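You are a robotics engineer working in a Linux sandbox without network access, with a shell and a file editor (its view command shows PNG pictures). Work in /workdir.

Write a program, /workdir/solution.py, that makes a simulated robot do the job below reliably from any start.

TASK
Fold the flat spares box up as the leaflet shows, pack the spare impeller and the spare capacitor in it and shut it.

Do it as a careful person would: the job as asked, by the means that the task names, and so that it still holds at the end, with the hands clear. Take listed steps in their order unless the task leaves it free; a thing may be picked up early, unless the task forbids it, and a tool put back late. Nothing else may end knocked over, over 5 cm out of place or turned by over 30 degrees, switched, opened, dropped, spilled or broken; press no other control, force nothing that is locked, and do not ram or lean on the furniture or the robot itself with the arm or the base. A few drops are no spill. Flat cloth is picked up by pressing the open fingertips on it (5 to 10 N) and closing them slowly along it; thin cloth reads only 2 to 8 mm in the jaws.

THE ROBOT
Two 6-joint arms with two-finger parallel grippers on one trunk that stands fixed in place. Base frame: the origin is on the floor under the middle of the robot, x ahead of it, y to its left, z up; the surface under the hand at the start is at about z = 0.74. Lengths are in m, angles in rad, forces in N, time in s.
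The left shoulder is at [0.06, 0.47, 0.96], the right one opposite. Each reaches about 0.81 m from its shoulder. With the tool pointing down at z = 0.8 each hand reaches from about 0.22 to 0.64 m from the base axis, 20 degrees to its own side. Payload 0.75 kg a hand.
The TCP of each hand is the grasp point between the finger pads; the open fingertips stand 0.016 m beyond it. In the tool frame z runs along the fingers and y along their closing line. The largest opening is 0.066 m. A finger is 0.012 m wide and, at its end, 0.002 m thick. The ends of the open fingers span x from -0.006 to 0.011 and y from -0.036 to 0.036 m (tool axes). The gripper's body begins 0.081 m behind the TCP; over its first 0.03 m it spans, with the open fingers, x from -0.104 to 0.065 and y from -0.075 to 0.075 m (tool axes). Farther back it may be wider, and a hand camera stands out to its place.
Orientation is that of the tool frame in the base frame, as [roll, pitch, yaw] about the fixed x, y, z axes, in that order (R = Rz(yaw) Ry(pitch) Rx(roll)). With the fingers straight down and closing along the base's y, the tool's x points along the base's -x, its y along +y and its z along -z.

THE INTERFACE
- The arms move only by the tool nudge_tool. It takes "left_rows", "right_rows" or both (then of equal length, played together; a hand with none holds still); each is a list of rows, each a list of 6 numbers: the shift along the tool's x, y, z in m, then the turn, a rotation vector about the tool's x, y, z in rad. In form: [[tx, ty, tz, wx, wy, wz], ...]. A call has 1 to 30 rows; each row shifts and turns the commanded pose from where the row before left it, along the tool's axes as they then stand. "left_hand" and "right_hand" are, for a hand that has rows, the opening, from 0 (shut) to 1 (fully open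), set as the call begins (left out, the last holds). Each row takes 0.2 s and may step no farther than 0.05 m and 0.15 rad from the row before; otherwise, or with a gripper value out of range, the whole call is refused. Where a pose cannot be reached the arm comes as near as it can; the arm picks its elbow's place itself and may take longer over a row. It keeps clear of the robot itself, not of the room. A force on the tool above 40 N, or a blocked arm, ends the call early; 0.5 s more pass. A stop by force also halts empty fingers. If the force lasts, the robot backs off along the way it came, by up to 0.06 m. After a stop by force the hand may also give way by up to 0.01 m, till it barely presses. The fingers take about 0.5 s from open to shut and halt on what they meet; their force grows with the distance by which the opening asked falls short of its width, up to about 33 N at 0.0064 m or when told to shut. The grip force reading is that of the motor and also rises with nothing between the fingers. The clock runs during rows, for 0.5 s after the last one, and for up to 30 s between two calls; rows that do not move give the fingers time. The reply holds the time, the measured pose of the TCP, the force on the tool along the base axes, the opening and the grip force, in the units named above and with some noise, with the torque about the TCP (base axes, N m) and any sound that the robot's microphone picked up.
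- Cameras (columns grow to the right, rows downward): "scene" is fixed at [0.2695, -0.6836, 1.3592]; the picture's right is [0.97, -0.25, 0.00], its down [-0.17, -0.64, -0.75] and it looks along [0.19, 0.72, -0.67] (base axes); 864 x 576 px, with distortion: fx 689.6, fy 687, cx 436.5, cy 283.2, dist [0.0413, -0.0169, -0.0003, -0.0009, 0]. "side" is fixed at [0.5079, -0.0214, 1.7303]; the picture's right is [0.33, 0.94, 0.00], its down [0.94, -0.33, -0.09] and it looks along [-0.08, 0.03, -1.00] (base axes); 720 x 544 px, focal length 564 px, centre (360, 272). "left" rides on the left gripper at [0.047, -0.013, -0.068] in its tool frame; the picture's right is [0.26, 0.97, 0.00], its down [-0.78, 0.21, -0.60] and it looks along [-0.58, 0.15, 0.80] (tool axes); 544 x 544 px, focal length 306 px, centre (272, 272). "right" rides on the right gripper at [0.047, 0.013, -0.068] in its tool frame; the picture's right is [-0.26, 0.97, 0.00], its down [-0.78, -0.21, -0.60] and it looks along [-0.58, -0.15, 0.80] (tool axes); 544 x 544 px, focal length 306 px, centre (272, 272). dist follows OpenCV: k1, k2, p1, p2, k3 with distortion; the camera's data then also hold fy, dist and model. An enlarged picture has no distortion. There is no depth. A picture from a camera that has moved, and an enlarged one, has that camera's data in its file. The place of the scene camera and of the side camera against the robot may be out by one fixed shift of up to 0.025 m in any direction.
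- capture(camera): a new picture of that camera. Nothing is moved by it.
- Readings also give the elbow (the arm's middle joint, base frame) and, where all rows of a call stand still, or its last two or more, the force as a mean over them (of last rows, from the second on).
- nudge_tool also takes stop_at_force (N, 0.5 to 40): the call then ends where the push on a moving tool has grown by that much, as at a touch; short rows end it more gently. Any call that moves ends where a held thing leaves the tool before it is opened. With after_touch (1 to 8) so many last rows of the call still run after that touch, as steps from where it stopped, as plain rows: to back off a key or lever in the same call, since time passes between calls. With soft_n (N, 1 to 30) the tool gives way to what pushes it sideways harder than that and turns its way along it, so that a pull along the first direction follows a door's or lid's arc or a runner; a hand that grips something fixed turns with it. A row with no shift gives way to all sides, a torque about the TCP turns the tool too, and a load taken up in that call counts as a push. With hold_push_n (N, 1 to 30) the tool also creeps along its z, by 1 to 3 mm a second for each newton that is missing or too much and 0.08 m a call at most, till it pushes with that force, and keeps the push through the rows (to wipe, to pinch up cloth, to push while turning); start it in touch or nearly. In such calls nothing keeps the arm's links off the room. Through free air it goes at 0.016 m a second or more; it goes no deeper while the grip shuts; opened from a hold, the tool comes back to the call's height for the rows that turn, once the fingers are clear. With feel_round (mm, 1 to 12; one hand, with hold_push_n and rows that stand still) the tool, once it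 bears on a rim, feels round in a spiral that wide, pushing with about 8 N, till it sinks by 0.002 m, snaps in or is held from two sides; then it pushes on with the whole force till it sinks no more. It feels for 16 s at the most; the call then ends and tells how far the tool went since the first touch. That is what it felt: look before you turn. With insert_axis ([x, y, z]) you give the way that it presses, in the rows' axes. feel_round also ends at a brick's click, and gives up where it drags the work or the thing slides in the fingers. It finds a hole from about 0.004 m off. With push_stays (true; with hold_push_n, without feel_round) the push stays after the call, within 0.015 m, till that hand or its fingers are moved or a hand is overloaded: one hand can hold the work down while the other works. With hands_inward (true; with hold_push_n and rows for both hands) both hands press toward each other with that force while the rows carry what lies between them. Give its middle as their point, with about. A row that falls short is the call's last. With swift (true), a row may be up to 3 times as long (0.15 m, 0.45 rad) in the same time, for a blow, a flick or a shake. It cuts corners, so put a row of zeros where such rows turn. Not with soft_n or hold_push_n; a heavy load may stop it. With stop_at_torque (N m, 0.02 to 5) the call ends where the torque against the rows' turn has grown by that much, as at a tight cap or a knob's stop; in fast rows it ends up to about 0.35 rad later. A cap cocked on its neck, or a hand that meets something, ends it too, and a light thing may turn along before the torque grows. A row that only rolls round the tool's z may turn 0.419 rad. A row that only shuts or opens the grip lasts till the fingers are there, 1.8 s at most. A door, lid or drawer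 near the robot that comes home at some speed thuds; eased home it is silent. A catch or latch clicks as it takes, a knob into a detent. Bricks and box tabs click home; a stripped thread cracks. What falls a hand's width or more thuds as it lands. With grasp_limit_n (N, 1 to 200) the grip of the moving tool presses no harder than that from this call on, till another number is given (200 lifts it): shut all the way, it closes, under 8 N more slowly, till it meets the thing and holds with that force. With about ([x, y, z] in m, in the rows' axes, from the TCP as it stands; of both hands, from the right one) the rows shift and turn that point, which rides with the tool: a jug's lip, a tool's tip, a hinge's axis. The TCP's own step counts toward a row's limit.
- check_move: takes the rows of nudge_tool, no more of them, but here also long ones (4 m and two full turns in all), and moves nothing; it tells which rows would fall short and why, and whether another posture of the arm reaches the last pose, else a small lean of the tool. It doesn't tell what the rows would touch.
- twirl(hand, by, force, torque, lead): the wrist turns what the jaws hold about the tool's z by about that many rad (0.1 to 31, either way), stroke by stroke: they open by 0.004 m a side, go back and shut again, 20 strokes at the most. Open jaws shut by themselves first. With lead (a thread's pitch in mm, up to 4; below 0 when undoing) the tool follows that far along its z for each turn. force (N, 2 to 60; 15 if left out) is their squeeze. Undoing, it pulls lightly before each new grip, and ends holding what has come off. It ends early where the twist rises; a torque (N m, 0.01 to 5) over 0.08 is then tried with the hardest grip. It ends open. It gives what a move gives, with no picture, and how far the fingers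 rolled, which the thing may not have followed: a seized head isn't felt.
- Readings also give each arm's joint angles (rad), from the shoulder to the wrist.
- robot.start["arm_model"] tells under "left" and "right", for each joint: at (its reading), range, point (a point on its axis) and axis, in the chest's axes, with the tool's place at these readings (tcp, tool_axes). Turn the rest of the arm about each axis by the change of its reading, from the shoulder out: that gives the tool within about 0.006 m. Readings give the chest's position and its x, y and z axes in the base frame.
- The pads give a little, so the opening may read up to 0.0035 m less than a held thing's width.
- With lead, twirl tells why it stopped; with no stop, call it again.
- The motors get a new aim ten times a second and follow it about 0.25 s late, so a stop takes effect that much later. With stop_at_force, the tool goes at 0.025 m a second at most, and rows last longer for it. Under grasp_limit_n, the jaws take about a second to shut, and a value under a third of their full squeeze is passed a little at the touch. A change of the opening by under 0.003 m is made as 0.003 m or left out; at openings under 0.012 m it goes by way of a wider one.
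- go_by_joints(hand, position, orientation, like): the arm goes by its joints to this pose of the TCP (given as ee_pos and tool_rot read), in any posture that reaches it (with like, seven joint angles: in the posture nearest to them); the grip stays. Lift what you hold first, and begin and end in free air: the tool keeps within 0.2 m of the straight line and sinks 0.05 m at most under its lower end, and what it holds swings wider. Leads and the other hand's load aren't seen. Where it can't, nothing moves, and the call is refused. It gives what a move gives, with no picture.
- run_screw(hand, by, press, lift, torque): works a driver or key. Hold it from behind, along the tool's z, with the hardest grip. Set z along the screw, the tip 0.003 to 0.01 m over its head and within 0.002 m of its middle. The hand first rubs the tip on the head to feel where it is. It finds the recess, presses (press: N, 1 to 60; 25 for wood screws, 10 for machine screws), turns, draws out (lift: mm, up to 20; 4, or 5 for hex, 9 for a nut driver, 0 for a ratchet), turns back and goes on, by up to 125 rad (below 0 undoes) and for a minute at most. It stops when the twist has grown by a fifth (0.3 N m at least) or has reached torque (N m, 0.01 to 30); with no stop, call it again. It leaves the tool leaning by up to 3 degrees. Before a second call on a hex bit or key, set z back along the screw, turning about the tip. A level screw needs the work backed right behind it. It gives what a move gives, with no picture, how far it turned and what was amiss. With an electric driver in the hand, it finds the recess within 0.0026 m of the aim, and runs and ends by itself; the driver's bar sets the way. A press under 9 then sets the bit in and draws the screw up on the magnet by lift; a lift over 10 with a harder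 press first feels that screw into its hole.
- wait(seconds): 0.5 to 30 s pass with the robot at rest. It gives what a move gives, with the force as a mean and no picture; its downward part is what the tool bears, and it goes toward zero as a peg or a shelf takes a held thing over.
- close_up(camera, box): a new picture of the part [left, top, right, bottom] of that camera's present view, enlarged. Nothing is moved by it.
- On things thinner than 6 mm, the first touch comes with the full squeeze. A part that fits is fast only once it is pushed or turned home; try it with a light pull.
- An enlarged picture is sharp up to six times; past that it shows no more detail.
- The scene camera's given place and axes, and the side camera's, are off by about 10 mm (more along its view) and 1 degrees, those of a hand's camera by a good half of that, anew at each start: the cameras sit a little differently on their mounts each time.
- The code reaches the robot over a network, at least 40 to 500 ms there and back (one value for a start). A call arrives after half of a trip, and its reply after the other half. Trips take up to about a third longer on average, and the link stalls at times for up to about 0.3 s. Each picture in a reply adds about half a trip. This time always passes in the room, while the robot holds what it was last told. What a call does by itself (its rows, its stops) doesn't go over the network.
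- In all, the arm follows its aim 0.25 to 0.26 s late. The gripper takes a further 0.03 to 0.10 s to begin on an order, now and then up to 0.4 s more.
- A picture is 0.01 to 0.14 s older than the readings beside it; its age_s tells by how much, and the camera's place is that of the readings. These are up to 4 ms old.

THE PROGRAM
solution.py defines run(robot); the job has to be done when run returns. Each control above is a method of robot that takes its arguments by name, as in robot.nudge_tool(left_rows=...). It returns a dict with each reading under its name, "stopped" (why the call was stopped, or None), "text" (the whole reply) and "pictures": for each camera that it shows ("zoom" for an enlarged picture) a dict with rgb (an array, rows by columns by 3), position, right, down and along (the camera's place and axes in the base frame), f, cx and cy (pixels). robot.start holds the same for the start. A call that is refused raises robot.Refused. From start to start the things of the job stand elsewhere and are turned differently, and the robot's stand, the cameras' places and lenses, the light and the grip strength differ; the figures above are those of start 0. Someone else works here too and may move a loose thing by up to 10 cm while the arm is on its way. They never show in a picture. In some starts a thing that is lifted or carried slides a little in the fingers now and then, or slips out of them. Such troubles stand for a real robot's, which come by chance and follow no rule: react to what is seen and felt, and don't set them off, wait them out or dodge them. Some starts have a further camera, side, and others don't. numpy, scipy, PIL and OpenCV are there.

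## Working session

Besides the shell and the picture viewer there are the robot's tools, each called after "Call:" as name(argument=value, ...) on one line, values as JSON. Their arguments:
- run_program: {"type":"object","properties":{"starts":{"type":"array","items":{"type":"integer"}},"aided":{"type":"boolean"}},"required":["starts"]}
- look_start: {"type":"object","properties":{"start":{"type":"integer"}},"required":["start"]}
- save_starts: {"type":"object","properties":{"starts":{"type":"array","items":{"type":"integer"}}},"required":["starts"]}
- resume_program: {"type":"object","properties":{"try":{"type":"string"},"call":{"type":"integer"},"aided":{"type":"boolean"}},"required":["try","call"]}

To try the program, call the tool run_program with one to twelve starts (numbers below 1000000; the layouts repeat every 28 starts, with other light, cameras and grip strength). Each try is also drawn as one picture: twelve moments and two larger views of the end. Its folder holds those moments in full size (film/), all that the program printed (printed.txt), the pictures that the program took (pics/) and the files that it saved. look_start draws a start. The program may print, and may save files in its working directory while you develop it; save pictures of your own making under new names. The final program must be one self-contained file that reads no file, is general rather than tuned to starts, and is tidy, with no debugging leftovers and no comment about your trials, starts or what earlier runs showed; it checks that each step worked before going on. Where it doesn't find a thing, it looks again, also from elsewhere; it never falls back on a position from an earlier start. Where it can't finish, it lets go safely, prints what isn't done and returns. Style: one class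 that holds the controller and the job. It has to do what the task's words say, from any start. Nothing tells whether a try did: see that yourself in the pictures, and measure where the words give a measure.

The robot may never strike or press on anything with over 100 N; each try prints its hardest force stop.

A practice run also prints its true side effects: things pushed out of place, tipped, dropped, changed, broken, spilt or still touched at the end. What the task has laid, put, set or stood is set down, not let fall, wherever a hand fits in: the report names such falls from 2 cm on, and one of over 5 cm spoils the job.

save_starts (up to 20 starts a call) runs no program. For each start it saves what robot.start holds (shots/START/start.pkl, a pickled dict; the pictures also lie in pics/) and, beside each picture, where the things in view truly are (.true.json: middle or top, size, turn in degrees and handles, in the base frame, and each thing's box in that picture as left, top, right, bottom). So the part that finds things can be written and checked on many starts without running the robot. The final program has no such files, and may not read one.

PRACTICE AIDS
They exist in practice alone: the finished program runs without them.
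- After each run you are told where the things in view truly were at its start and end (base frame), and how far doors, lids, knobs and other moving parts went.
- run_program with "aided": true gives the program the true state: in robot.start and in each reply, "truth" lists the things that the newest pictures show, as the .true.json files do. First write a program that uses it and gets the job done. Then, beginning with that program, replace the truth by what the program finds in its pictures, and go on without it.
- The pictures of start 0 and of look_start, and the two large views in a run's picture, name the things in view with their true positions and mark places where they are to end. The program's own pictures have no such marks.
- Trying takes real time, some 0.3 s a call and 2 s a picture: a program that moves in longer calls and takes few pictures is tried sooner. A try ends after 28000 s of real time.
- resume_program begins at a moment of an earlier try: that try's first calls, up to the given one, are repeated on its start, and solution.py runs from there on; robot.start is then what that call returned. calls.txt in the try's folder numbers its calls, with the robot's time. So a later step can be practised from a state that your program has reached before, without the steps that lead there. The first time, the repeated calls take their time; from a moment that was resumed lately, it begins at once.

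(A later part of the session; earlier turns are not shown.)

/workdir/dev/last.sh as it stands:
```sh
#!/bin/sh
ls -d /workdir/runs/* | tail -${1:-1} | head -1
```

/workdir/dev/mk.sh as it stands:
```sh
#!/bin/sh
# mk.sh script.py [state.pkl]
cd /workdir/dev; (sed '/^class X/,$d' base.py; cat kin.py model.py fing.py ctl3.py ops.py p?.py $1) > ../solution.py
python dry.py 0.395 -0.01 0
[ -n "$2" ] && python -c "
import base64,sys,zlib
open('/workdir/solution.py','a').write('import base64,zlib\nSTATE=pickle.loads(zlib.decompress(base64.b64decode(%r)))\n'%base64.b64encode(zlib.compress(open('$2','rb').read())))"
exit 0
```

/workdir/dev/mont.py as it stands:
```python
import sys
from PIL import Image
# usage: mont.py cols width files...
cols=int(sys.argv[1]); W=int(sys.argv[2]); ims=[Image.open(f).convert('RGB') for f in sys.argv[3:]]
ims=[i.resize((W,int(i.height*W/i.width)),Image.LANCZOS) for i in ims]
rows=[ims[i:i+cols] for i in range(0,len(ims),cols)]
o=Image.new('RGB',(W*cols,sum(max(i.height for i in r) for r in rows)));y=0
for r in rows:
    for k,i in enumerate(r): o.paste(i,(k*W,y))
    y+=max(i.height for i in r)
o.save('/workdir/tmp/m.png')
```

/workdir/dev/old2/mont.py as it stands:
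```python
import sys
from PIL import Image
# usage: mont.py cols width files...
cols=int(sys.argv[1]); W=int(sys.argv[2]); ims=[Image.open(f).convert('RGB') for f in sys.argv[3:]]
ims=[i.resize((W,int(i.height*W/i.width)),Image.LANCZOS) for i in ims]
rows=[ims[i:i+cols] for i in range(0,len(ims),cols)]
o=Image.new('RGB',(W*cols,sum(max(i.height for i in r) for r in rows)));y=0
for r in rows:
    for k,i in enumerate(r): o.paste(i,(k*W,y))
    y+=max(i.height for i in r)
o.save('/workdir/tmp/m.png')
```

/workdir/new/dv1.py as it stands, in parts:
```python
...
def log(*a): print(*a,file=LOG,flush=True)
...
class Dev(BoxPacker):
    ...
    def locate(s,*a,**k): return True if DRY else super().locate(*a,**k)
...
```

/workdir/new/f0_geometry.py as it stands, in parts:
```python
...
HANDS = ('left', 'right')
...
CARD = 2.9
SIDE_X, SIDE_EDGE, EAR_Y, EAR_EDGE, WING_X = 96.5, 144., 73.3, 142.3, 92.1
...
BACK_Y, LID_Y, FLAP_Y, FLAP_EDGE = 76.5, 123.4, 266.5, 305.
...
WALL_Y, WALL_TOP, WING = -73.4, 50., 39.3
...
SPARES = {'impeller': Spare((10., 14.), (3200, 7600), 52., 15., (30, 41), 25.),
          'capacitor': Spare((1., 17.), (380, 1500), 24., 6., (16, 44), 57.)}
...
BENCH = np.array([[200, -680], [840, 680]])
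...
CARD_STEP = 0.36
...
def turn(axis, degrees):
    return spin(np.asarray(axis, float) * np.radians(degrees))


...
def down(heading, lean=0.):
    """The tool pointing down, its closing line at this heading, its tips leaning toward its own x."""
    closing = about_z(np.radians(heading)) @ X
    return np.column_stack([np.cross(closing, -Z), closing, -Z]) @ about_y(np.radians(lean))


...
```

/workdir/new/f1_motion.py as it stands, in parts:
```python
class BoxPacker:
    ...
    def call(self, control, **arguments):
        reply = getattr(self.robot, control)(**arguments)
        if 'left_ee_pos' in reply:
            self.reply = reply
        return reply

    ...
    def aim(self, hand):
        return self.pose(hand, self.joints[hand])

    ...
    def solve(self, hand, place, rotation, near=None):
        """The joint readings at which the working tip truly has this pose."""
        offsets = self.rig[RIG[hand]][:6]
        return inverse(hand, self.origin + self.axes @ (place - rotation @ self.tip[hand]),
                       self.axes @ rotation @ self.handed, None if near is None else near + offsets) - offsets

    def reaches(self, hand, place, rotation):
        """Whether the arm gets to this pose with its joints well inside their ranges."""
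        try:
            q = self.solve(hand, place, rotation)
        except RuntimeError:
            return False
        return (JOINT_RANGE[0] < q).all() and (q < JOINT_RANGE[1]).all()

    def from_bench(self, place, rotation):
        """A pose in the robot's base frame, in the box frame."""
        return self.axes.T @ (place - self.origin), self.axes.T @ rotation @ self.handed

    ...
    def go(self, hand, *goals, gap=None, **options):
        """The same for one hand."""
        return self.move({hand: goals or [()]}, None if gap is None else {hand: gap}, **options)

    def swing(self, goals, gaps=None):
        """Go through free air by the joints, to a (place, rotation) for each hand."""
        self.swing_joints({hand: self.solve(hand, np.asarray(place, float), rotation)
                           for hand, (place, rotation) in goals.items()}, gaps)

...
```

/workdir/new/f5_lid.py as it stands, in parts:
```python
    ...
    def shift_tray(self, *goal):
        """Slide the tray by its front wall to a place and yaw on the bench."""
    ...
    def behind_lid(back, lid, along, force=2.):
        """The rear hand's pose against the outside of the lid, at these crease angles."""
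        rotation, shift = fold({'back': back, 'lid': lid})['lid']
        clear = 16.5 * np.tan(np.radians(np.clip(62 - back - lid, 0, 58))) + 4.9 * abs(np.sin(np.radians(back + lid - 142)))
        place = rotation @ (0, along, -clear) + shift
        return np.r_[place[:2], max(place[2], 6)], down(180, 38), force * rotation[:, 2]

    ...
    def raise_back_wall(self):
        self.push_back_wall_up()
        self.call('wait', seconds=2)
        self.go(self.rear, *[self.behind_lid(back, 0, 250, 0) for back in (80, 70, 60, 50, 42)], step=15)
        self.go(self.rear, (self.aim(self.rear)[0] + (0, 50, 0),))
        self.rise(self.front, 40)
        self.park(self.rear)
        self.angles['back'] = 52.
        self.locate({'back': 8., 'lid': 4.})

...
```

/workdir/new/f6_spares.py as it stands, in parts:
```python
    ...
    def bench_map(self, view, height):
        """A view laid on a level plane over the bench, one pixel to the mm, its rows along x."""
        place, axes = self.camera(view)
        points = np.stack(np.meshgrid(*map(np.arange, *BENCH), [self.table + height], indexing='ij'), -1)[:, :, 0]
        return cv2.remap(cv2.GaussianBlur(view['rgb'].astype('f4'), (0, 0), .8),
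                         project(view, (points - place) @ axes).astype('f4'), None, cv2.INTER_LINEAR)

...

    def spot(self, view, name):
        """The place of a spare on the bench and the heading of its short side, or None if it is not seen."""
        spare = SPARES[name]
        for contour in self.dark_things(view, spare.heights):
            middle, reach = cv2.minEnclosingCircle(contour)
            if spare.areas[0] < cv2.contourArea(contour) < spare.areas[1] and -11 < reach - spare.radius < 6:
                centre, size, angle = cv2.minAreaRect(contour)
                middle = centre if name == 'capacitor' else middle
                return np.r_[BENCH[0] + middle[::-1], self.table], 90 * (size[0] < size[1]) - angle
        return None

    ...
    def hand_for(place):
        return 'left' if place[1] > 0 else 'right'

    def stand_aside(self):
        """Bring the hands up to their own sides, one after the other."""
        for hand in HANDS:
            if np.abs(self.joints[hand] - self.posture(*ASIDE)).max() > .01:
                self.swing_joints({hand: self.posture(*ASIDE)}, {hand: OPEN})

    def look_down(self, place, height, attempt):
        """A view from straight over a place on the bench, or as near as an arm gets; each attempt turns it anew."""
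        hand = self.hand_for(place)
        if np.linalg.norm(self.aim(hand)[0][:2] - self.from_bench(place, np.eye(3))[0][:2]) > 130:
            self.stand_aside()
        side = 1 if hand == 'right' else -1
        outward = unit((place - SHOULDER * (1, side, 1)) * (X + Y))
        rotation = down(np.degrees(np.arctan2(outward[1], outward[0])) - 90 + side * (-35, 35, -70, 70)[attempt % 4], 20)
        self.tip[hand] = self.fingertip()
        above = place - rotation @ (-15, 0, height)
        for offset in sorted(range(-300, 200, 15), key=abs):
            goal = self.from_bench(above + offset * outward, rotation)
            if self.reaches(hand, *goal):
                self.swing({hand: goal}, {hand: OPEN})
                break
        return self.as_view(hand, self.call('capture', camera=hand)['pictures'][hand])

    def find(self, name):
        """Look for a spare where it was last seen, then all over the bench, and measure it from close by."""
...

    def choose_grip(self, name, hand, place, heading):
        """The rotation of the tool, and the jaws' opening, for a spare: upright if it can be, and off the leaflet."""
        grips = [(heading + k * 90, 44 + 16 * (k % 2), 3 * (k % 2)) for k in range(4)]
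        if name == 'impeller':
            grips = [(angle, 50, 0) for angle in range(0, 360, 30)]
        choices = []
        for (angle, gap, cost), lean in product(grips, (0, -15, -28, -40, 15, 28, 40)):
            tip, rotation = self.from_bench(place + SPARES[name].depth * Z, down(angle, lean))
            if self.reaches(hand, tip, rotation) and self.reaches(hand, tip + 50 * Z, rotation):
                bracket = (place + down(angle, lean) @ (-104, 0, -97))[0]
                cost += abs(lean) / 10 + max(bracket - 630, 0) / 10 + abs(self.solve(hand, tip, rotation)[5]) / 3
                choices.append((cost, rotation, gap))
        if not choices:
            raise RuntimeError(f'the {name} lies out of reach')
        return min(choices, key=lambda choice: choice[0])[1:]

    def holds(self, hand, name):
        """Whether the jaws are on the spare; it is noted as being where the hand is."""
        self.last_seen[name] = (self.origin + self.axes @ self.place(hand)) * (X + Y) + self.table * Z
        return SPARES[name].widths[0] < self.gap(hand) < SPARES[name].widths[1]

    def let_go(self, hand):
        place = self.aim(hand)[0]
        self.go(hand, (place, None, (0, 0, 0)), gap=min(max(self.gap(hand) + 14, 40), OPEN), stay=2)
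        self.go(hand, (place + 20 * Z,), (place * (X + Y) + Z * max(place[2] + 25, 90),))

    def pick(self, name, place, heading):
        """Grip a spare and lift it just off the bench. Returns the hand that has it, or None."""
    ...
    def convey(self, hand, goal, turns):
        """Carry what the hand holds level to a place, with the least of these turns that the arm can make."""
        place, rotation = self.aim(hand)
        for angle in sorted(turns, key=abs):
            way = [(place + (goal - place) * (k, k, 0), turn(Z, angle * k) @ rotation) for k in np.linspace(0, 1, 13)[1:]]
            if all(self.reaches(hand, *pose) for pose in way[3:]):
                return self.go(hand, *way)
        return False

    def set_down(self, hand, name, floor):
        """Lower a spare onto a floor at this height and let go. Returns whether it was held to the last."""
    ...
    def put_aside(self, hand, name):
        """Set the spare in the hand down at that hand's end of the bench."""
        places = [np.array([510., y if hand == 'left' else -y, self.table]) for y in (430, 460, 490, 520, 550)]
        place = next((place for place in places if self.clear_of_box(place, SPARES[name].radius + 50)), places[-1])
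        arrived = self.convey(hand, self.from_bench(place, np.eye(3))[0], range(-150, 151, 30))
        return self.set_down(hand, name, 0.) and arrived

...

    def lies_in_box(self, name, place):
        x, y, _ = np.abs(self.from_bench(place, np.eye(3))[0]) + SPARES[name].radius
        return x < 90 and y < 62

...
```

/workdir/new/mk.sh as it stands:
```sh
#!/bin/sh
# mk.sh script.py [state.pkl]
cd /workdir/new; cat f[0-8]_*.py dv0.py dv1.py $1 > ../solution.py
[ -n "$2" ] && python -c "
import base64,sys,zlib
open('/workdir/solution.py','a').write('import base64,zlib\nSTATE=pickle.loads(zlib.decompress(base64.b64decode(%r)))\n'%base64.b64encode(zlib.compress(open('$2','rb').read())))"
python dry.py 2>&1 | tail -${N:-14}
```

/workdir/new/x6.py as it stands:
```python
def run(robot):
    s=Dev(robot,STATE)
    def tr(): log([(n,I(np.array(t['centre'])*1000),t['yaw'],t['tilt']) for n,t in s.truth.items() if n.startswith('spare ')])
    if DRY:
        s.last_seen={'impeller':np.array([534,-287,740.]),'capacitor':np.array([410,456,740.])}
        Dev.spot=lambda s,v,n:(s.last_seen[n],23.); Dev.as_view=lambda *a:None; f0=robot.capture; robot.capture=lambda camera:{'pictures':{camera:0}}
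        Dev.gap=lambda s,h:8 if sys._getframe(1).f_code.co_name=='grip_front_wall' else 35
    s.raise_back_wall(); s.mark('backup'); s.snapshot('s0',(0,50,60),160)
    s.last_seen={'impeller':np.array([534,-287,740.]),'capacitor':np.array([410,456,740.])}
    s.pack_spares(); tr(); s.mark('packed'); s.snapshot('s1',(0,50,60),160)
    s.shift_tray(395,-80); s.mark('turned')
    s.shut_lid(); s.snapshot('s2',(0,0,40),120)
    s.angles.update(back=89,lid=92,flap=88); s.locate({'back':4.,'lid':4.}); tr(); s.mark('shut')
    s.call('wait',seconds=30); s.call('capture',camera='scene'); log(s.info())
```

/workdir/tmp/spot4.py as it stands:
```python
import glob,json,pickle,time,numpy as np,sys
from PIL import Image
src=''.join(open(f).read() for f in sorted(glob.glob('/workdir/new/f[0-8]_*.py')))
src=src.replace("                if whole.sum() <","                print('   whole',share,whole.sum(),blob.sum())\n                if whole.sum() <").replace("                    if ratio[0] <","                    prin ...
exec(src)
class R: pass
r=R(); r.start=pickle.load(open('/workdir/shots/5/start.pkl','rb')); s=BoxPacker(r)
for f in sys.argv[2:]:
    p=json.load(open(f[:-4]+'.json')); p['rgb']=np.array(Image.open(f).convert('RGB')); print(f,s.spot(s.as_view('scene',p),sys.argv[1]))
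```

View /workdir/tmp/m.png

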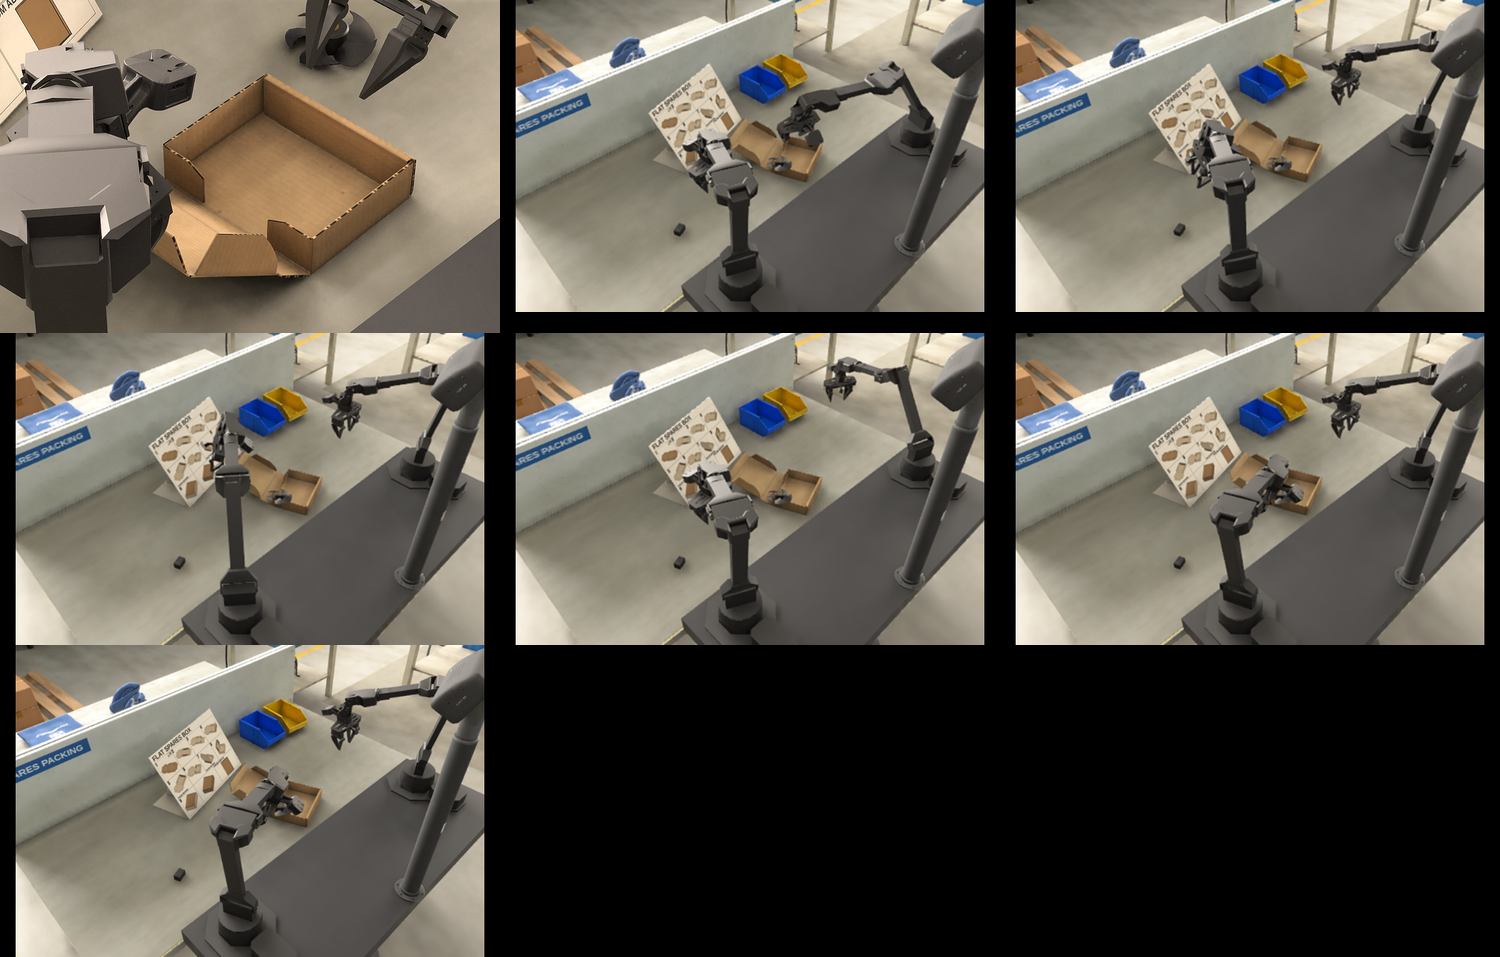

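```bash
cd /workdir; d=$(dev/last.sh); python dev/mont.py 3 500 $d/pics/545_right.png $d/pics/566_right.png $d/pics/570_right.png; sed -i 's/if least < cv2/if spare.areas[0] < cv2/g' tmp/spot4.py; python tmp/spot4.py impeller $d/pics/545_right.png $d/pics/566_right.png $d/pics/570_right.png
```

```text
   whole 0.6 7382 7372
   ratio [0.4830853  0.55124414 0.6627278 ]
   area 7188.5 54.31404113769531
/workdir/runs/070_start5/pics/545_right.png (array([356.52313232, -29.30389404, 740.        ]), -90.0)
   whole 0.6 74367 494
   whole 0.6 7044 7635
   ratio [0.64402366 0.66250366 0.75326085]
   area 7328.5 83.84668731689453
   whole 0.6 7431 7315
   ratio [0.66478884 0.6594395  0.6835138 ]
   area 7100.0 89.58943939208984
   whole 0.6 865 864
   ratio [0.25945663 0.26483026 0.30424854]
   area 781.5 36.840972900390625
   whole 0.52 5159 5440
   ratio [0.6658293 0.698421  0.7739006]
   area 5145.0 59.03122329711914
   whole 0.52 7158 7034
   ratio [0.74134564 0.7338745  0.7337536 ]
   whole 0.52 835 837
   ratio [0.2549264  0.2598377  0.29554912]
   area 755.5 36.55485153198242
   whole 0.68 67762 474
   whole 0.68 913 1573
   ratio [0.55360115 0.56658506 0.6525026 ]
   area 1420.5 57.70625305175781
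/workdir/runs/070_start5/pics/566_right.png None
   whole 0.6 211104 5168
   whole 0.6 211104 476
   whole 0.6 8500 8601
   ratio [0.6213512  0.65261453 0.7723167 ]
   area 8292.5 86.09196472167969
   whole 0.6 1034 924
   ratio [0.7827844  0.78019166 0.84225667]
   whole 0.52 222474 627
   whole 0.52 924 851
   ratio [0.75343865 0.74801916 0.7380379 ]
   whole 0.52 6795 7268
   ratio [0.6288079  0.65750813 0.7962676 ]
   area 7038.0 61.613868713378906
   whole 0.52 459 449
   ratio [0.76097584 0.7642223  0.82319814]
   whole 0.68 200812 859
   whole 0.68 445 400
   ratio [0.6864639 0.6872904 0.7535201]
   area 359.5 16.80783462524414
   whole 0.68 200812 450
   whole 0.68 555 491
   ratio [0.9175813 0.921187  0.9483109]
   whole 0.68 2975 2897
   ratio [0.9227451 0.9212492 0.9286413]
/workdir/runs/070_start5/pics/570_right.png None
```

View /workdir/tmp/m.png

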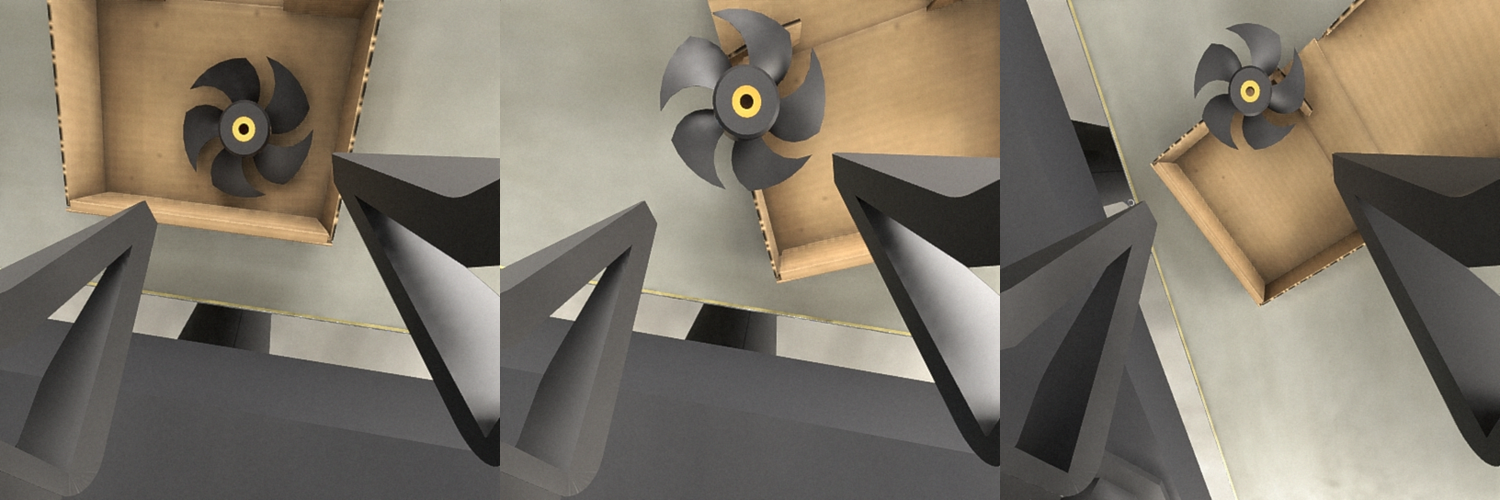

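```bash
cd /workdir/new; python - <<'E'
s=open('f6_spares.py').read()
s=s.replace('''                centre, size, angle = cv2.minAreaRect(contour)
                middle = centre if name == 'capacitor' else middle
''','''                centre, size, angle = cv2.minAreaRect(contour)
                middle = centre if name == 'capacitor' else self.brass_bush(view, middle)
''')
s=s.replace('''    def spot(self''','''    def brass_bush(self, view, near):
        """The pixel of the bench map, close to a given one, with the bright ring on the impeller's dark hub."""
        radii = np.hypot(*np.mgrid[-16:17, -16:17])
        ring, hub = (radii > 4) & (radii < 8), (radii > 10) & (radii < 16)
        match = cv2.filter2D(np.log(self.bench_map(view, 26.)[..., 0] + 20), -1, ring / ring.sum() - hub / hub.sum())
        rows, columns = np.indices(match.shape)
        match[np.hypot(columns - near[0], rows - near[1]) > 18] = 0
        return np.unravel_index(match.argmax(), match.shape)[::-1] if match.max() > .3 else near

    def spot(self''')
a=s.index("    def choose_grip("); b=s.index("    def holds(")
s=s[:a]+'''    def in_tray(self, place):
        return (np.abs(self.from_bench(place, np.eye(3))[0][:2]) < (SIDE_X, BACK_Y)).all()

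    def choose_grip(self, name, hand, place, heading):
        """The tool's rotation and the jaws' opening for a spare: upright if it can be, off the leaflet and the walls."""
        grips = [(heading + k * 90, 44 + 16 * (k % 2), 3 * (k % 2)) for k in range(4)]
        if name == 'impeller':
            grips = [(angle, 50, 0) for angle in range(0, 360, 30)]
        choices, walled = [], self.in_tray(place)
        for (angle, gap, cost), lean in product(grips, (0,) if walled else (0, -15, -28, -40, 15, 28, 40)):
            tip, rotation = self.from_bench(place + SPARES[name].depth * Z, down(angle, lean))
            if self.reaches(hand, tip, rotation) and self.reaches(hand, tip + 50 * Z, rotation):
                bracket = (place + down(angle, lean) @ (-104, 0, -97))[0]
                cost += abs(lean) / 10 + max(bracket - 630, 0) / 10 + abs(self.solve(hand, tip, rotation)[5]) / 3
                cost += walled * max(0, *(np.abs(tip) + np.abs(rotation) @ (17, gap / 2 + 20, 0))[:2] - (92, 68))
                choices.append((cost, rotation, gap))
        if not choices:
            raise RuntimeError(f'the {name} lies out of reach')
        return min(choices, key=lambda choice: choice[0])[1:]

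'''+s[b:]
a=s.index("    def lies_in_box(")
s=s[:a]+'''    def lies_at(self, slot):
        """Whether something other than card shows at this place in the tray."""
        place = self.origin + self.axes @ slot
        colours = self.bench_map(self.look_down(place, 150, 0), 18.) + 8
        warmth, (x, y) = np.log(colours[..., 0] / colours[..., 2]), (place[:2] - BENCH[0]).astype(int)
        card = np.percentile(warmth[x - 60:x + 60, y - 60:y + 60], 80)
        return np.percentile(warmth[x - 15:x + 16, y - 15:y + 16], 30) < card - CARD_STEP / 2

    def carry_in(self, hand, name, slot):
        """Bring the spare in the hand over the side wall to its slot, low as long as can be. Returns whether it got there."""
        spare, tip = SPARES[name], self.aim(hand)[0]

        def square_turns():
            closing = self.aim(hand)[1][:, 1]
            return 90 - np.degrees(np.arctan2(closing[1], closing[0])) + 180 * np.arange(-2, 2)

        if not self.in_tray(self.last_seen[name]):
            other, side = HANDS[hand == 'left'], 1 if hand == self.front else -1
            self.swing({other: ((-270 * side, -30, 170), down(90 * side, -10))})
            self.locate(retreat=False)
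            tip = side * (SIDE_X + spare.radius + 18) * X
            if not self.convey(hand, tip, square_turns()):
                return False
        return self.go(hand, (tip * (X + Y) + (WALL_TOP + 11 + spare.depth) * Z,)) and self.convey(hand, slot, square_turns())

    def pack(self, name, end):
        """Set a spare down in the open tray, toward this end of it."""
        slot = end * SPARES[name].slot * X
        for _ in range(8):
            place, heading = self.find(name)
            if np.linalg.norm(self.from_bench(place, np.eye(3))[0] - slot) < 12:
                return
            hand = self.pick(name, place, heading)
            if not hand:
                continue
            if abs(self.aim(hand)[1][2, 0]) > .1:
                self.put_aside(hand, name)
            elif self.carry_in(hand, name, slot):
                if self.set_down(hand, name, CARD) and self.lies_at(slot):
                    return
            elif self.holds(hand, name):
                self.set_down(hand, name, 0.)
            else:
                self.let_go(hand)
        raise RuntimeError(f'the {name} could not be packed')

    def pack_spares(self):
        """With the lid turned away from the robot, each hand reaches the tray from its own side."""
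        self.shift_tray(370, 0, -90)
        end = 1 if self.hand_for(self.last_seen['impeller']) == self.front else -1
        self.pack('impeller', end)
        self.pack('capacitor', -end)
        self.stand_aside()
'''
s=s.replace('''way = [(place + (goal - place) * (k, k, 0), turn(Z, angle * k) @ rotation) for k in np.linspace(0, 1, 13)[1:]]
            if all(self.reaches(hand, *pose) for pose in way[3:]):''','''parts = np.linspace(0, 1, 3 + int(max(abs(angle) / 20, np.linalg.norm(goal - place) / 40)))[1:]
            way = [(place + (goal - place) * (k, k, 0), turn(Z, angle * k) @ rotation) for k in parts]
            if all(self.reaches(hand, *pose) for pose in way):''')
s=s.replace('''        if np.linalg.norm(self.aim(hand)[0][:2] - self.from_bench(place, np.eye(3))[0][:2]) > 130:
            self.stand_aside()
''','''        if np.linalg.norm(self.aim(hand)[0][:2] - self.from_bench(place, np.eye(3))[0][:2]) > 130:
            self.stand_aside(hand)
        self.stand_aside(HANDS[hand == 'left'])
''')
s=s.replace('''    def stand_aside(self):
        """Bring the hands up to their own sides, one after the other."""
        for hand in HANDS:''','''    def stand_aside(self, *hands):
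        """Bring the hands, by default both, up to their own sides, one after the other."""
        for hand in hands or HANDS:''')
open('f6_spares.py','w').write(s)
s=open('f5_lid.py').read()
s=s.replace('''        self.call('wait', seconds=2)
        self.go(self.rear, *[self.behind_lid(back, 0, 250, 0) for back in (80, 70, 60, 50, 42)], step=15)
        self.go(self.rear, (self.aim(self.rear)[0] + (0, 50, 0),))
''','''        self.go(self.rear, self.behind_lid(88, 0, 130, 3), step=15, stay=12)
        self.go(self.rear, *[self.behind_lid(back, 0, 130, 0) for back in (75, 60, 45)], ((0, 170, 50),), ((0, 260, 90),), step=12)
''')
open('f5_lid.py','w').write(s)
E
sed -i "s/Dev.as_view=lambda \*a:None;/Dev.as_view=lambda *a:None; Dev.lies_at=lambda *a:True;/" x6.py
N=40 ./mk.sh x6.py ../runs/060_start5/state_wing+.pkl; cd ..;  d=$(dev/last.sh); python tmp/spot4.py impeller $d/pics/545_right.png $d/pics/523_right.png | grep runs
```

```text
   !! raise_back_:3 l.brk-flap=1
   !! carry:3 r.cam-('wing', -1)=-1 r.cam-lid=2
[('spare impeller', '534,-287,752', -124.0, 0), ('spare capacitor', '410,456,752', 113.0, 0)]
   !! shut_lid:4 l.brk-flap=-1 l.brk-lid=-1 l.motor-flap=7
   !! shut_lid:6 l.brk-lid=3 l.brk-flap=5
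   !! shut_lid:10 l.motor-flap=-1 l.motor-lid=-1 l.wrist-flap=-1 l.brk-lid=-1
   !! shut_lid:19 l.rail-lid=-1 l.wrist-flap=-1 l.cam-flap=-1 l.motor-flap=1
[('spare impeller', '534,-287,752', -124.0, 0), ('spare capacitor', '410,456,752', 113.0, 0)]
|  @407,-81,741 2 0 rel 12,-1
time 236
/workdir/runs/070_start5/pics/545_right.png (array([363., -27., 740.]), -90.0)
/workdir/runs/070_start5/pics/523_right.png (array([ 537., -289.,  740.]), -61.38954162597656)
```

```bash
cd /workdir/new; python - <<'E'
s=open('f5_lid.py').read()
s=s.replace('''        self.go(self.rear, self.behind_lid(88, 0, 130, 3), step=15, stay=12)
        self.go(self.rear, *[self.behind_lid(back, 0, 130, 0) for back in (75, 60, 45)], ((0, 170, 50),), ((0, 260, 90),), step=12)
''','''        self.go(self.rear, (None, down(180, 50)), ((0, BACK_Y + 6, 58), None, -3 * Y), step=15, stay=12)
        self.go(self.rear, ((0, 120, 55), None, (0, 0, 0)), ((0, 200, 70),), ((0, 270, 100),), step=12)
''')
open('f5_lid.py','w').write(s)
E
N=40 ./mk.sh x6.py ../runs/060_start5/state_wing+.pkl | head -3
```

```text
   !! raise_back_:3 l.brk-flap=-1 l.brk-lid=7
   !! carry:3 r.cam-('wing', -1)=-1 r.cam-lid=2
[('spare impeller', '534,-287,752', -124.0, 0), ('spare capacitor', '410,456,752', 113.0, 0)]
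```

Call:
resume_program(try="060_start5", call=425, aided=true)

```text
start 5: the program ran to its end; ended at 863 s after 130 calls; force stops 0; side effects: none; picture: runs/071_start5/film.png
truly, at the start (base frame, m): flat spares box middle [0.387, -0.017, 0.741], turned -14.0 degrees; spare impeller middle [0.534, -0.287, 0.752], turned -124.0 degrees; flat spares box inside top [0.387, -0.015, 0.743], turned -14.0 degrees; spare capacitor middle [0.41, 0.456, 0.752], turned 113.0 degrees; flat spares box inner wall middle [0.349, -0.166, 0.741], turned to 0.0 degrees (shut 90.0, open 0.0); flat spares box wall top middle [0.355, -0.14, 0.741], turned to -0.0 degrees (shut 90.0, open 0.0); flat spares box front wall middle [0.362, -0.114, 0.741], turned to -0.0 degrees (shut 90.0, open 0.0); flat spares box right front ear middle [0.478, -0.146, 0.741], turned to -0.0 degrees (shut 90.0, open 0.0); flat spares box left front ear middle [0.245, -0.087, 0.741], turned to -0.0 degrees (shut 90.0, open 0.0); flat spares box right side middle [0.503, -0.047, 0.741], turned to 0.0 degrees (shut 90.0, open 0.0); flat spares box left lid wing middle [0.329, 0.202, 0.741], turned to 0.0 degrees (shut 90.0, open 0.0); flat spares box left back ear middle [0.295, 0.109, 0.741], turned to 0.0 degrees (shut 90.0, open 0.0); flat spares box lid middle [0.435, 0.172, 0.741], turned to 0.0 degrees (shut 90.0, open 0.0); flat spares box left side middle [0.27, 0.012, 0.741], turned to 0.0 degrees (shut 90.0, open 0.0); flat spares box back wall middle [0.411, 0.08, 0.741], turned to -0.0 degrees (shut 90.0, open 0.0); flat spares box lid flap middle [0.457, 0.26, 0.741], turned to 0.0 degrees (shut 90.0, open 0.0)
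truly, at the end (base frame, m): flat spares box middle [0.391, -0.084, 0.741], turned -1.0 degrees; spare impeller middle [0.417, -0.086, 0.755], turned 28.0 degrees; flat spares box inside top [0.391, -0.082, 0.743], turned -1.0 degrees; spare capacitor middle [0.334, -0.083, 0.755], turned 179.0 degrees; flat spares box wall top middle [0.39, -0.157, 0.789], turned to 87.0 degrees (shut 90.0, open 0.0); flat spares box front wall middle [0.39, -0.161, 0.765], turned to 89.4 degrees (shut 90.0, open 0.0); flat spares box lid flap middle [0.39, -0.15, 0.769], turned to 85.5 degrees (shut 90.0, open 0.0); flat spares box inner wall middle [0.39, -0.154, 0.766], turned to 93.5 degrees (shut 90.0, open 0.0); flat spares box left front ear middle [0.322, -0.156, 0.765], turned to 89.6 degrees (shut 90.0, open 0.0); flat spares box lid middle [0.391, -0.077, 0.788], turned to 92.7 degrees (shut 90.0, open 0.0); flat spares box back wall middle [0.392, -0.006, 0.765], turned to 87.3 degrees (shut 90.0, open 0.0); flat spares box left back ear middle [0.322, -0.009, 0.765], turned to 89.4 degrees (shut 90.0, open 0.0); flat spares box right lid wing middle [0.48, -0.081, 0.771], turned to 99.9 degrees (shut 90.0, open 0.0); flat spares box left lid wing middle [0.301, -0.078, 0.771], turned to 97.5 degrees (shut 90.0, open 0.0); flat spares box right side middle [0.488, -0.085, 0.765], turned to 89.2 degrees (shut 90.0, open 0.0); flat spares box left side middle [0.294, -0.082, 0.765], turned to 89.5 degrees (shut 90.0, open 0.0)
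truly, parts that move: flat spares box inner wall turns from 90 (shut) to 0 (open) degrees: 0 at the start, 0 to 94.2 on the way, 93.5 at the end; flat spares box wall top turns from 90 (shut) to 0 (open) degrees: -0 at the start, -0 to 87.4 on the way, 87 at the end; flat spares box front wall turns from 90 (shut) to 0 (open) degrees: -0 at the start, -0 to 90.5 on the way, 89.4 at the end; flat spares box right front ear turns from 90 (shut) to 0 (open) degrees: -0 at the start, -0 to 89.6 on the way, 89.6 at the end; flat spares box left front ear turns from 90 (shut) to 0 (open) degrees: -0 at the start, -0 to 89.6 on the way, 89.6 at the end; flat spares box right side turns from 90 (shut) to 0 (open) degrees: 0 at the start, 0 to 89.2 on the way, 89.2 at the end; flat spares box left lid wing turns from 90 (shut) to 0 (open) degrees: 0 at the start, 0 to 97.8 on the way, 97.5 at the end; flat spares box left back ear turns from 90 (shut) to 0 (open) degrees: 0 at the start, 0 to 90.1 on the way, 89.4 at the end
```

```bash
cd /workdir; d=$(dev/last.sh); cut -c1-150 $d/log.txt | grep -v "^look\|^stand"; python dev/mont.py 3 500 $d/s0.png $d/s1.png $d/s2.png
```

```text
push_back_w:6 l 0,342,88 e0,1,-1 F8,-1,-4 g66.0/0 |  @407,-81,741 2 0 rel -2,0
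  see approach:4 431 ok 26/27 135/155 253/255 278/281 moved -1,-1 err 1,-1 -0.4  |  @407,-81,741 2 0 rel -1,1
hold_down:4 r -1,-74,55 e-1,-1,-4 F1,0,3 g66.0/0 | 
hold_down:5 r -1,-74,50 e-1,0,0 F-4,-2,13 g66.0/0 | 
press:6 r -1,-74,50 e-1,-1,0 F-5,-1,17 g66.0/0 | 
push_back_w:8 l 2,263,5 e2,7,-1 F-8,12,6 g66.0/0 | flap=61
push_back_w:9 l -1,82,174 e-1,1,-1 F-9,9,-1 g66.0/0 | lid=11 back=81 flap=50 @408,-83,742 2 1 rel 0,-1
raise_back_:2 l 2,85,56 e2,2,-2 F-5,8,4 g66.0/0 | lid=4 back=84 @408,-83,742 2 0 rel 0,-1
raise_back_:3 l 0,270,98 e0,0,-2 F7,-3,-6 g66.0/0 | lid=0 back=38 @408,-83,741 2 0 rel 0,-1
rise:3 r 1,-76,89 e1,-2,-1 F-2,0,-5 g66.0/0 | 
  see raise_back_:7 444 ok 126/148 108/149 199/283 251/271 moved 2,-2 err 2,-2 -0.3 back=36(38) lid=3(0) |  @408,-83,741 2 0 rel -2,2
MARK backup 444
  see approach:4 450 ok 122/148 41/51 193/278 246/288 moved 1,0 err 3,-2 -0.4  |  @408,-83,741 2 0 rel -3,2
grip_front_:5 r -2,-74,20 e-2,-1,-2 F2,2,3 g44.0/0 | 
grip_front_:6 r -2,-75,20 e-2,-1,-2 F2,3,9 g8.4/33 | inner=93 @408,-85,741 2 0 rel -3,0
carry:3 r -111,88,20 e-1,-1,-2 F-6,-11,2 g8.4/33 | back=37 @367,-2,742 -90 0 rel -40,85
shift_tray:8 r -2,-74,92 e-2,0,0 F1,0,-5 g30.4/0 | top=86 @367,-2,741 -90 0 rel 2,-3
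  see shift_tray:9 458 ok 205/221 38/51 206/270 206/253 moved 0,-4 err 3,-2 -0.4  |  @367,-2,741 -90 0 rel -2,-3
pick:5 r 284,166,74 e0,0,-1 F2,-10,1 g49.9/0 | 
pick:6 r 285,165,34 e1,0,-2 F-1,3,2 g49.9/0 | 
pick:7 r 285,165,14 e1,-1,-1 F0,-3,6 g50.2/1 | 
pick:9 r 285,165,14 e1,0,-1 F2,-8,6 g36.7/33 | 
pick:10 r 286,165,27 e1,-1,-2 F0,-1,-6 g36.7/33 | 
carry_in:10 l -271,-30,169 e-1,0,-1 F0,2,4 g66.0/0 | 
  see carry_in:11 473 ok 222/268 0/0 229/301 255/260 moved 0,-1 err 3,-2 -0.4  | 
convey:7 r 166,1,28 e-1,1,-1 F-7,7,-4 g36.7/33 | 
carry_in:15 r 166,-1,75 e-1,-1,-1 F0,0,-6 g36.7/33 | 
convey:7 r 24,-2,75 e-1,-2,-1 F12,-8,1 g36.7/33 | 
set_down:3 r 24,-2,26 e-1,-2,-2 F-3,2,3 g36.7/33 | 
set_down:4 r 24,-2,17 e-1,-2,-1 F-4,3,12 g36.7/33 | 
let_go:2 r 25,-1,16 e0,-1,-1 F3,-1,6 g50.6/0 | 
let_go:3 r 25,-2,89 e0,-2,-1 F1,-1,-5 g50.8/0 | 
pick:5 l -462,49,75 e-2,2,0 F0,-7,1 g44.0/0 | 
pick:6 l -462,47,35 e-2,1,-1 F-1,2,3 g44.0/0 | 
pick:7 l -462,47,5 e-2,0,-1 F0,1,3 g44.0/0 | 
pick:9 l -462,47,4 e-2,0,-2 F0,3,7 g22.9/33 | 
pick:10 l -463,46,18 e-2,-1,-2 F0,3,-6 g22.9/33 | 
carry_in:10 r 271,-30,169 e1,0,-1 F0,1,4 g65.8/0 | 
  see carry_in:11 497 ok 0/13 223/263 276/291 255/261 moved 0,2 err 3,-1 -0.3  |  @367,-2,741 -90 0 rel -1,-3
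convey:7 l -139,0,18 e0,0,-2 F-8,-7,3 g22.9/33 | 
carry_in:15 l -138,-1,67 e0,-1,0 F0,-1,-5 g22.9/33 | 
convey:7 l -58,-1,65 e-1,-1,-2 F-10,-7,0 g22.9/33 | 
set_down:3 l -59,-2,15 e-2,-2,-4 F0,0,3 g22.9/33 | 
set_down:4 l -59,-2,8 e-2,-2,-1 F2,2,12 g22.9/33 | 
let_go:2 l -60,-2,4 e-3,-2,-5 F2,2,6 g39.8/0 | 
let_go:3 l -57,-1,90 e0,-1,0 F-1,0,-5 g39.8/0 |  @366,-1,741 -90 0 rel -2,-4
[('spare impeller', '364,-27,755', -61.0, 0), ('spare capacitor', '366,56,755', 90.0, 0)]
MARK packed 509
  see approach:4 515 ok 0/0 39/46 214/284 221/249 moved -1,0 err 3,-2 -0.4  |  @366,-1,741 -90 0 rel -2,-3
grip_front_:5 r 0,-73,20 e0,0,-2 F-2,2,3 g43.8/0 | 
grip_front_:6 r 1,-74,19 e1,-1,-3 F-1,2,7 g8.4/32 | 
carry:3 r 150,24,21 e-1,-1,-1 F7,-8,1 g8.4/33 |  @390,-78,742 -1 0 rel 75,21
shift_tray:8 r 0,-72,93 e0,1,1 F-1,0,-6 g30.4/0 |  @390,-79,741 0 0 rel -5,1
  see shift_tray:9 523 ok 0/0 35/49 241/317 247/264 moved -2,0 err 3,-1 0.4  |  @390,-79,741 0 0 rel -3,1
MARK turned 523
push_back_w:6 l 1,341,106 e1,2,-2 F1,-1,4 g65.8/0 | 
  see approach:4 529 ok 0/0 117/149 288/305 264/266 moved -1,0 err 2,-1 0.4  |  @390,-79,741 0 0 rel -2,1
hold_down:4 r 0,-75,58 e0,-1,-1 F3,1,3 g66.0/0 | 
hold_down:5 r 0,-74,50 e0,0,0 F-3,-2,15 g66.0/0 |  @391,-78,741 0 0 rel -1,2
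press:6 r 0,-74,50 e0,-1,0 F-2,-3,16 g66.0/0 | 
press:6 r 0,-74,50 e0,-1,0 F-1,-2,20 g66.0/0 | 
push_back_w:8 l 2,255,24 e2,1,-1 F-6,3,4 g65.8/0 |  @391,-78,741 -1 0 rel -1,2
push_back_w:9 l -1,82,173 e-1,0,-2 F-7,9,-1 g65.8/0 | lid=7 back=86 @391,-78,742 -1 0 rel -1,2
shut_lid:4 l 0,27,88 e0,0,3 F-6,9,5 g65.8/0 | lid=54 back=90 @391,-78,741 -1 0 rel -1,2
shut_lid:5 r 0,-102,68 e0,0,-2 F7,3,-6 g66.0/0 | 
shut_lid:6 l -1,22,77 e-1,1,1 F-5,7,6 g65.8/0 | lid=65
shut_lid:8 r -1,-81,116 e-1,-1,-2 F-6,-4,1 g26.0/0 | 
shut_lid:9 r 1,-71,89 e1,0,0 F-9,-7,3 g26.2/0 | lid=69 flap=60 @391,-77,741 0 0 rel -1,3
shut_lid:10 l 1,80,40 e1,3,-2 F-6,11,4 g65.8/0 | flap=63 @392,-78,741 0 0 rel 0,2
shut_lid:12 r 0,-61,51 e0,-2,-4 F-1,-4,3 g26.2/2 | lid=84 back=88 flap=109 @391,-79,741 -1 0 rel -1,1
shut_lid:14 r 2,-39,71 e2,-1,-1 F-8,-9,1 g25.5/0 | flap=92 @392,-82,741 -1 0 rel 0,-2
shut_lid:15 r -1,-46,50 e-1,1,0 F0,2,16 g25.5/0 | lid=93 flap=86 @391,-84,741 -1 0 rel -1,-4
shut_lid:18 r 2,-47,65 e2,0,0 F0,0,-6 g25.5/0 | 
shut_lid:19 l 0,261,127 e0,1,-3 F8,-4,-4 g65.8/0 | 
shut_lid:20 r -1,-160,170 e-1,0,0 F8,6,-2 g25.5/0 | 
  see run:12 553 ok 32/32 28/28 248/249 154/156 moved 1,-4 err 2,0 0.0 back=88(87) lid=92(93) |  @391,-84,741 -1 0 rel -2,0
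[('spare impeller', '417,-86,755', 28.0, 0), ('spare capacitor', '334,-83,755', 179.0, 0)]
MARK shut 553
| 
```

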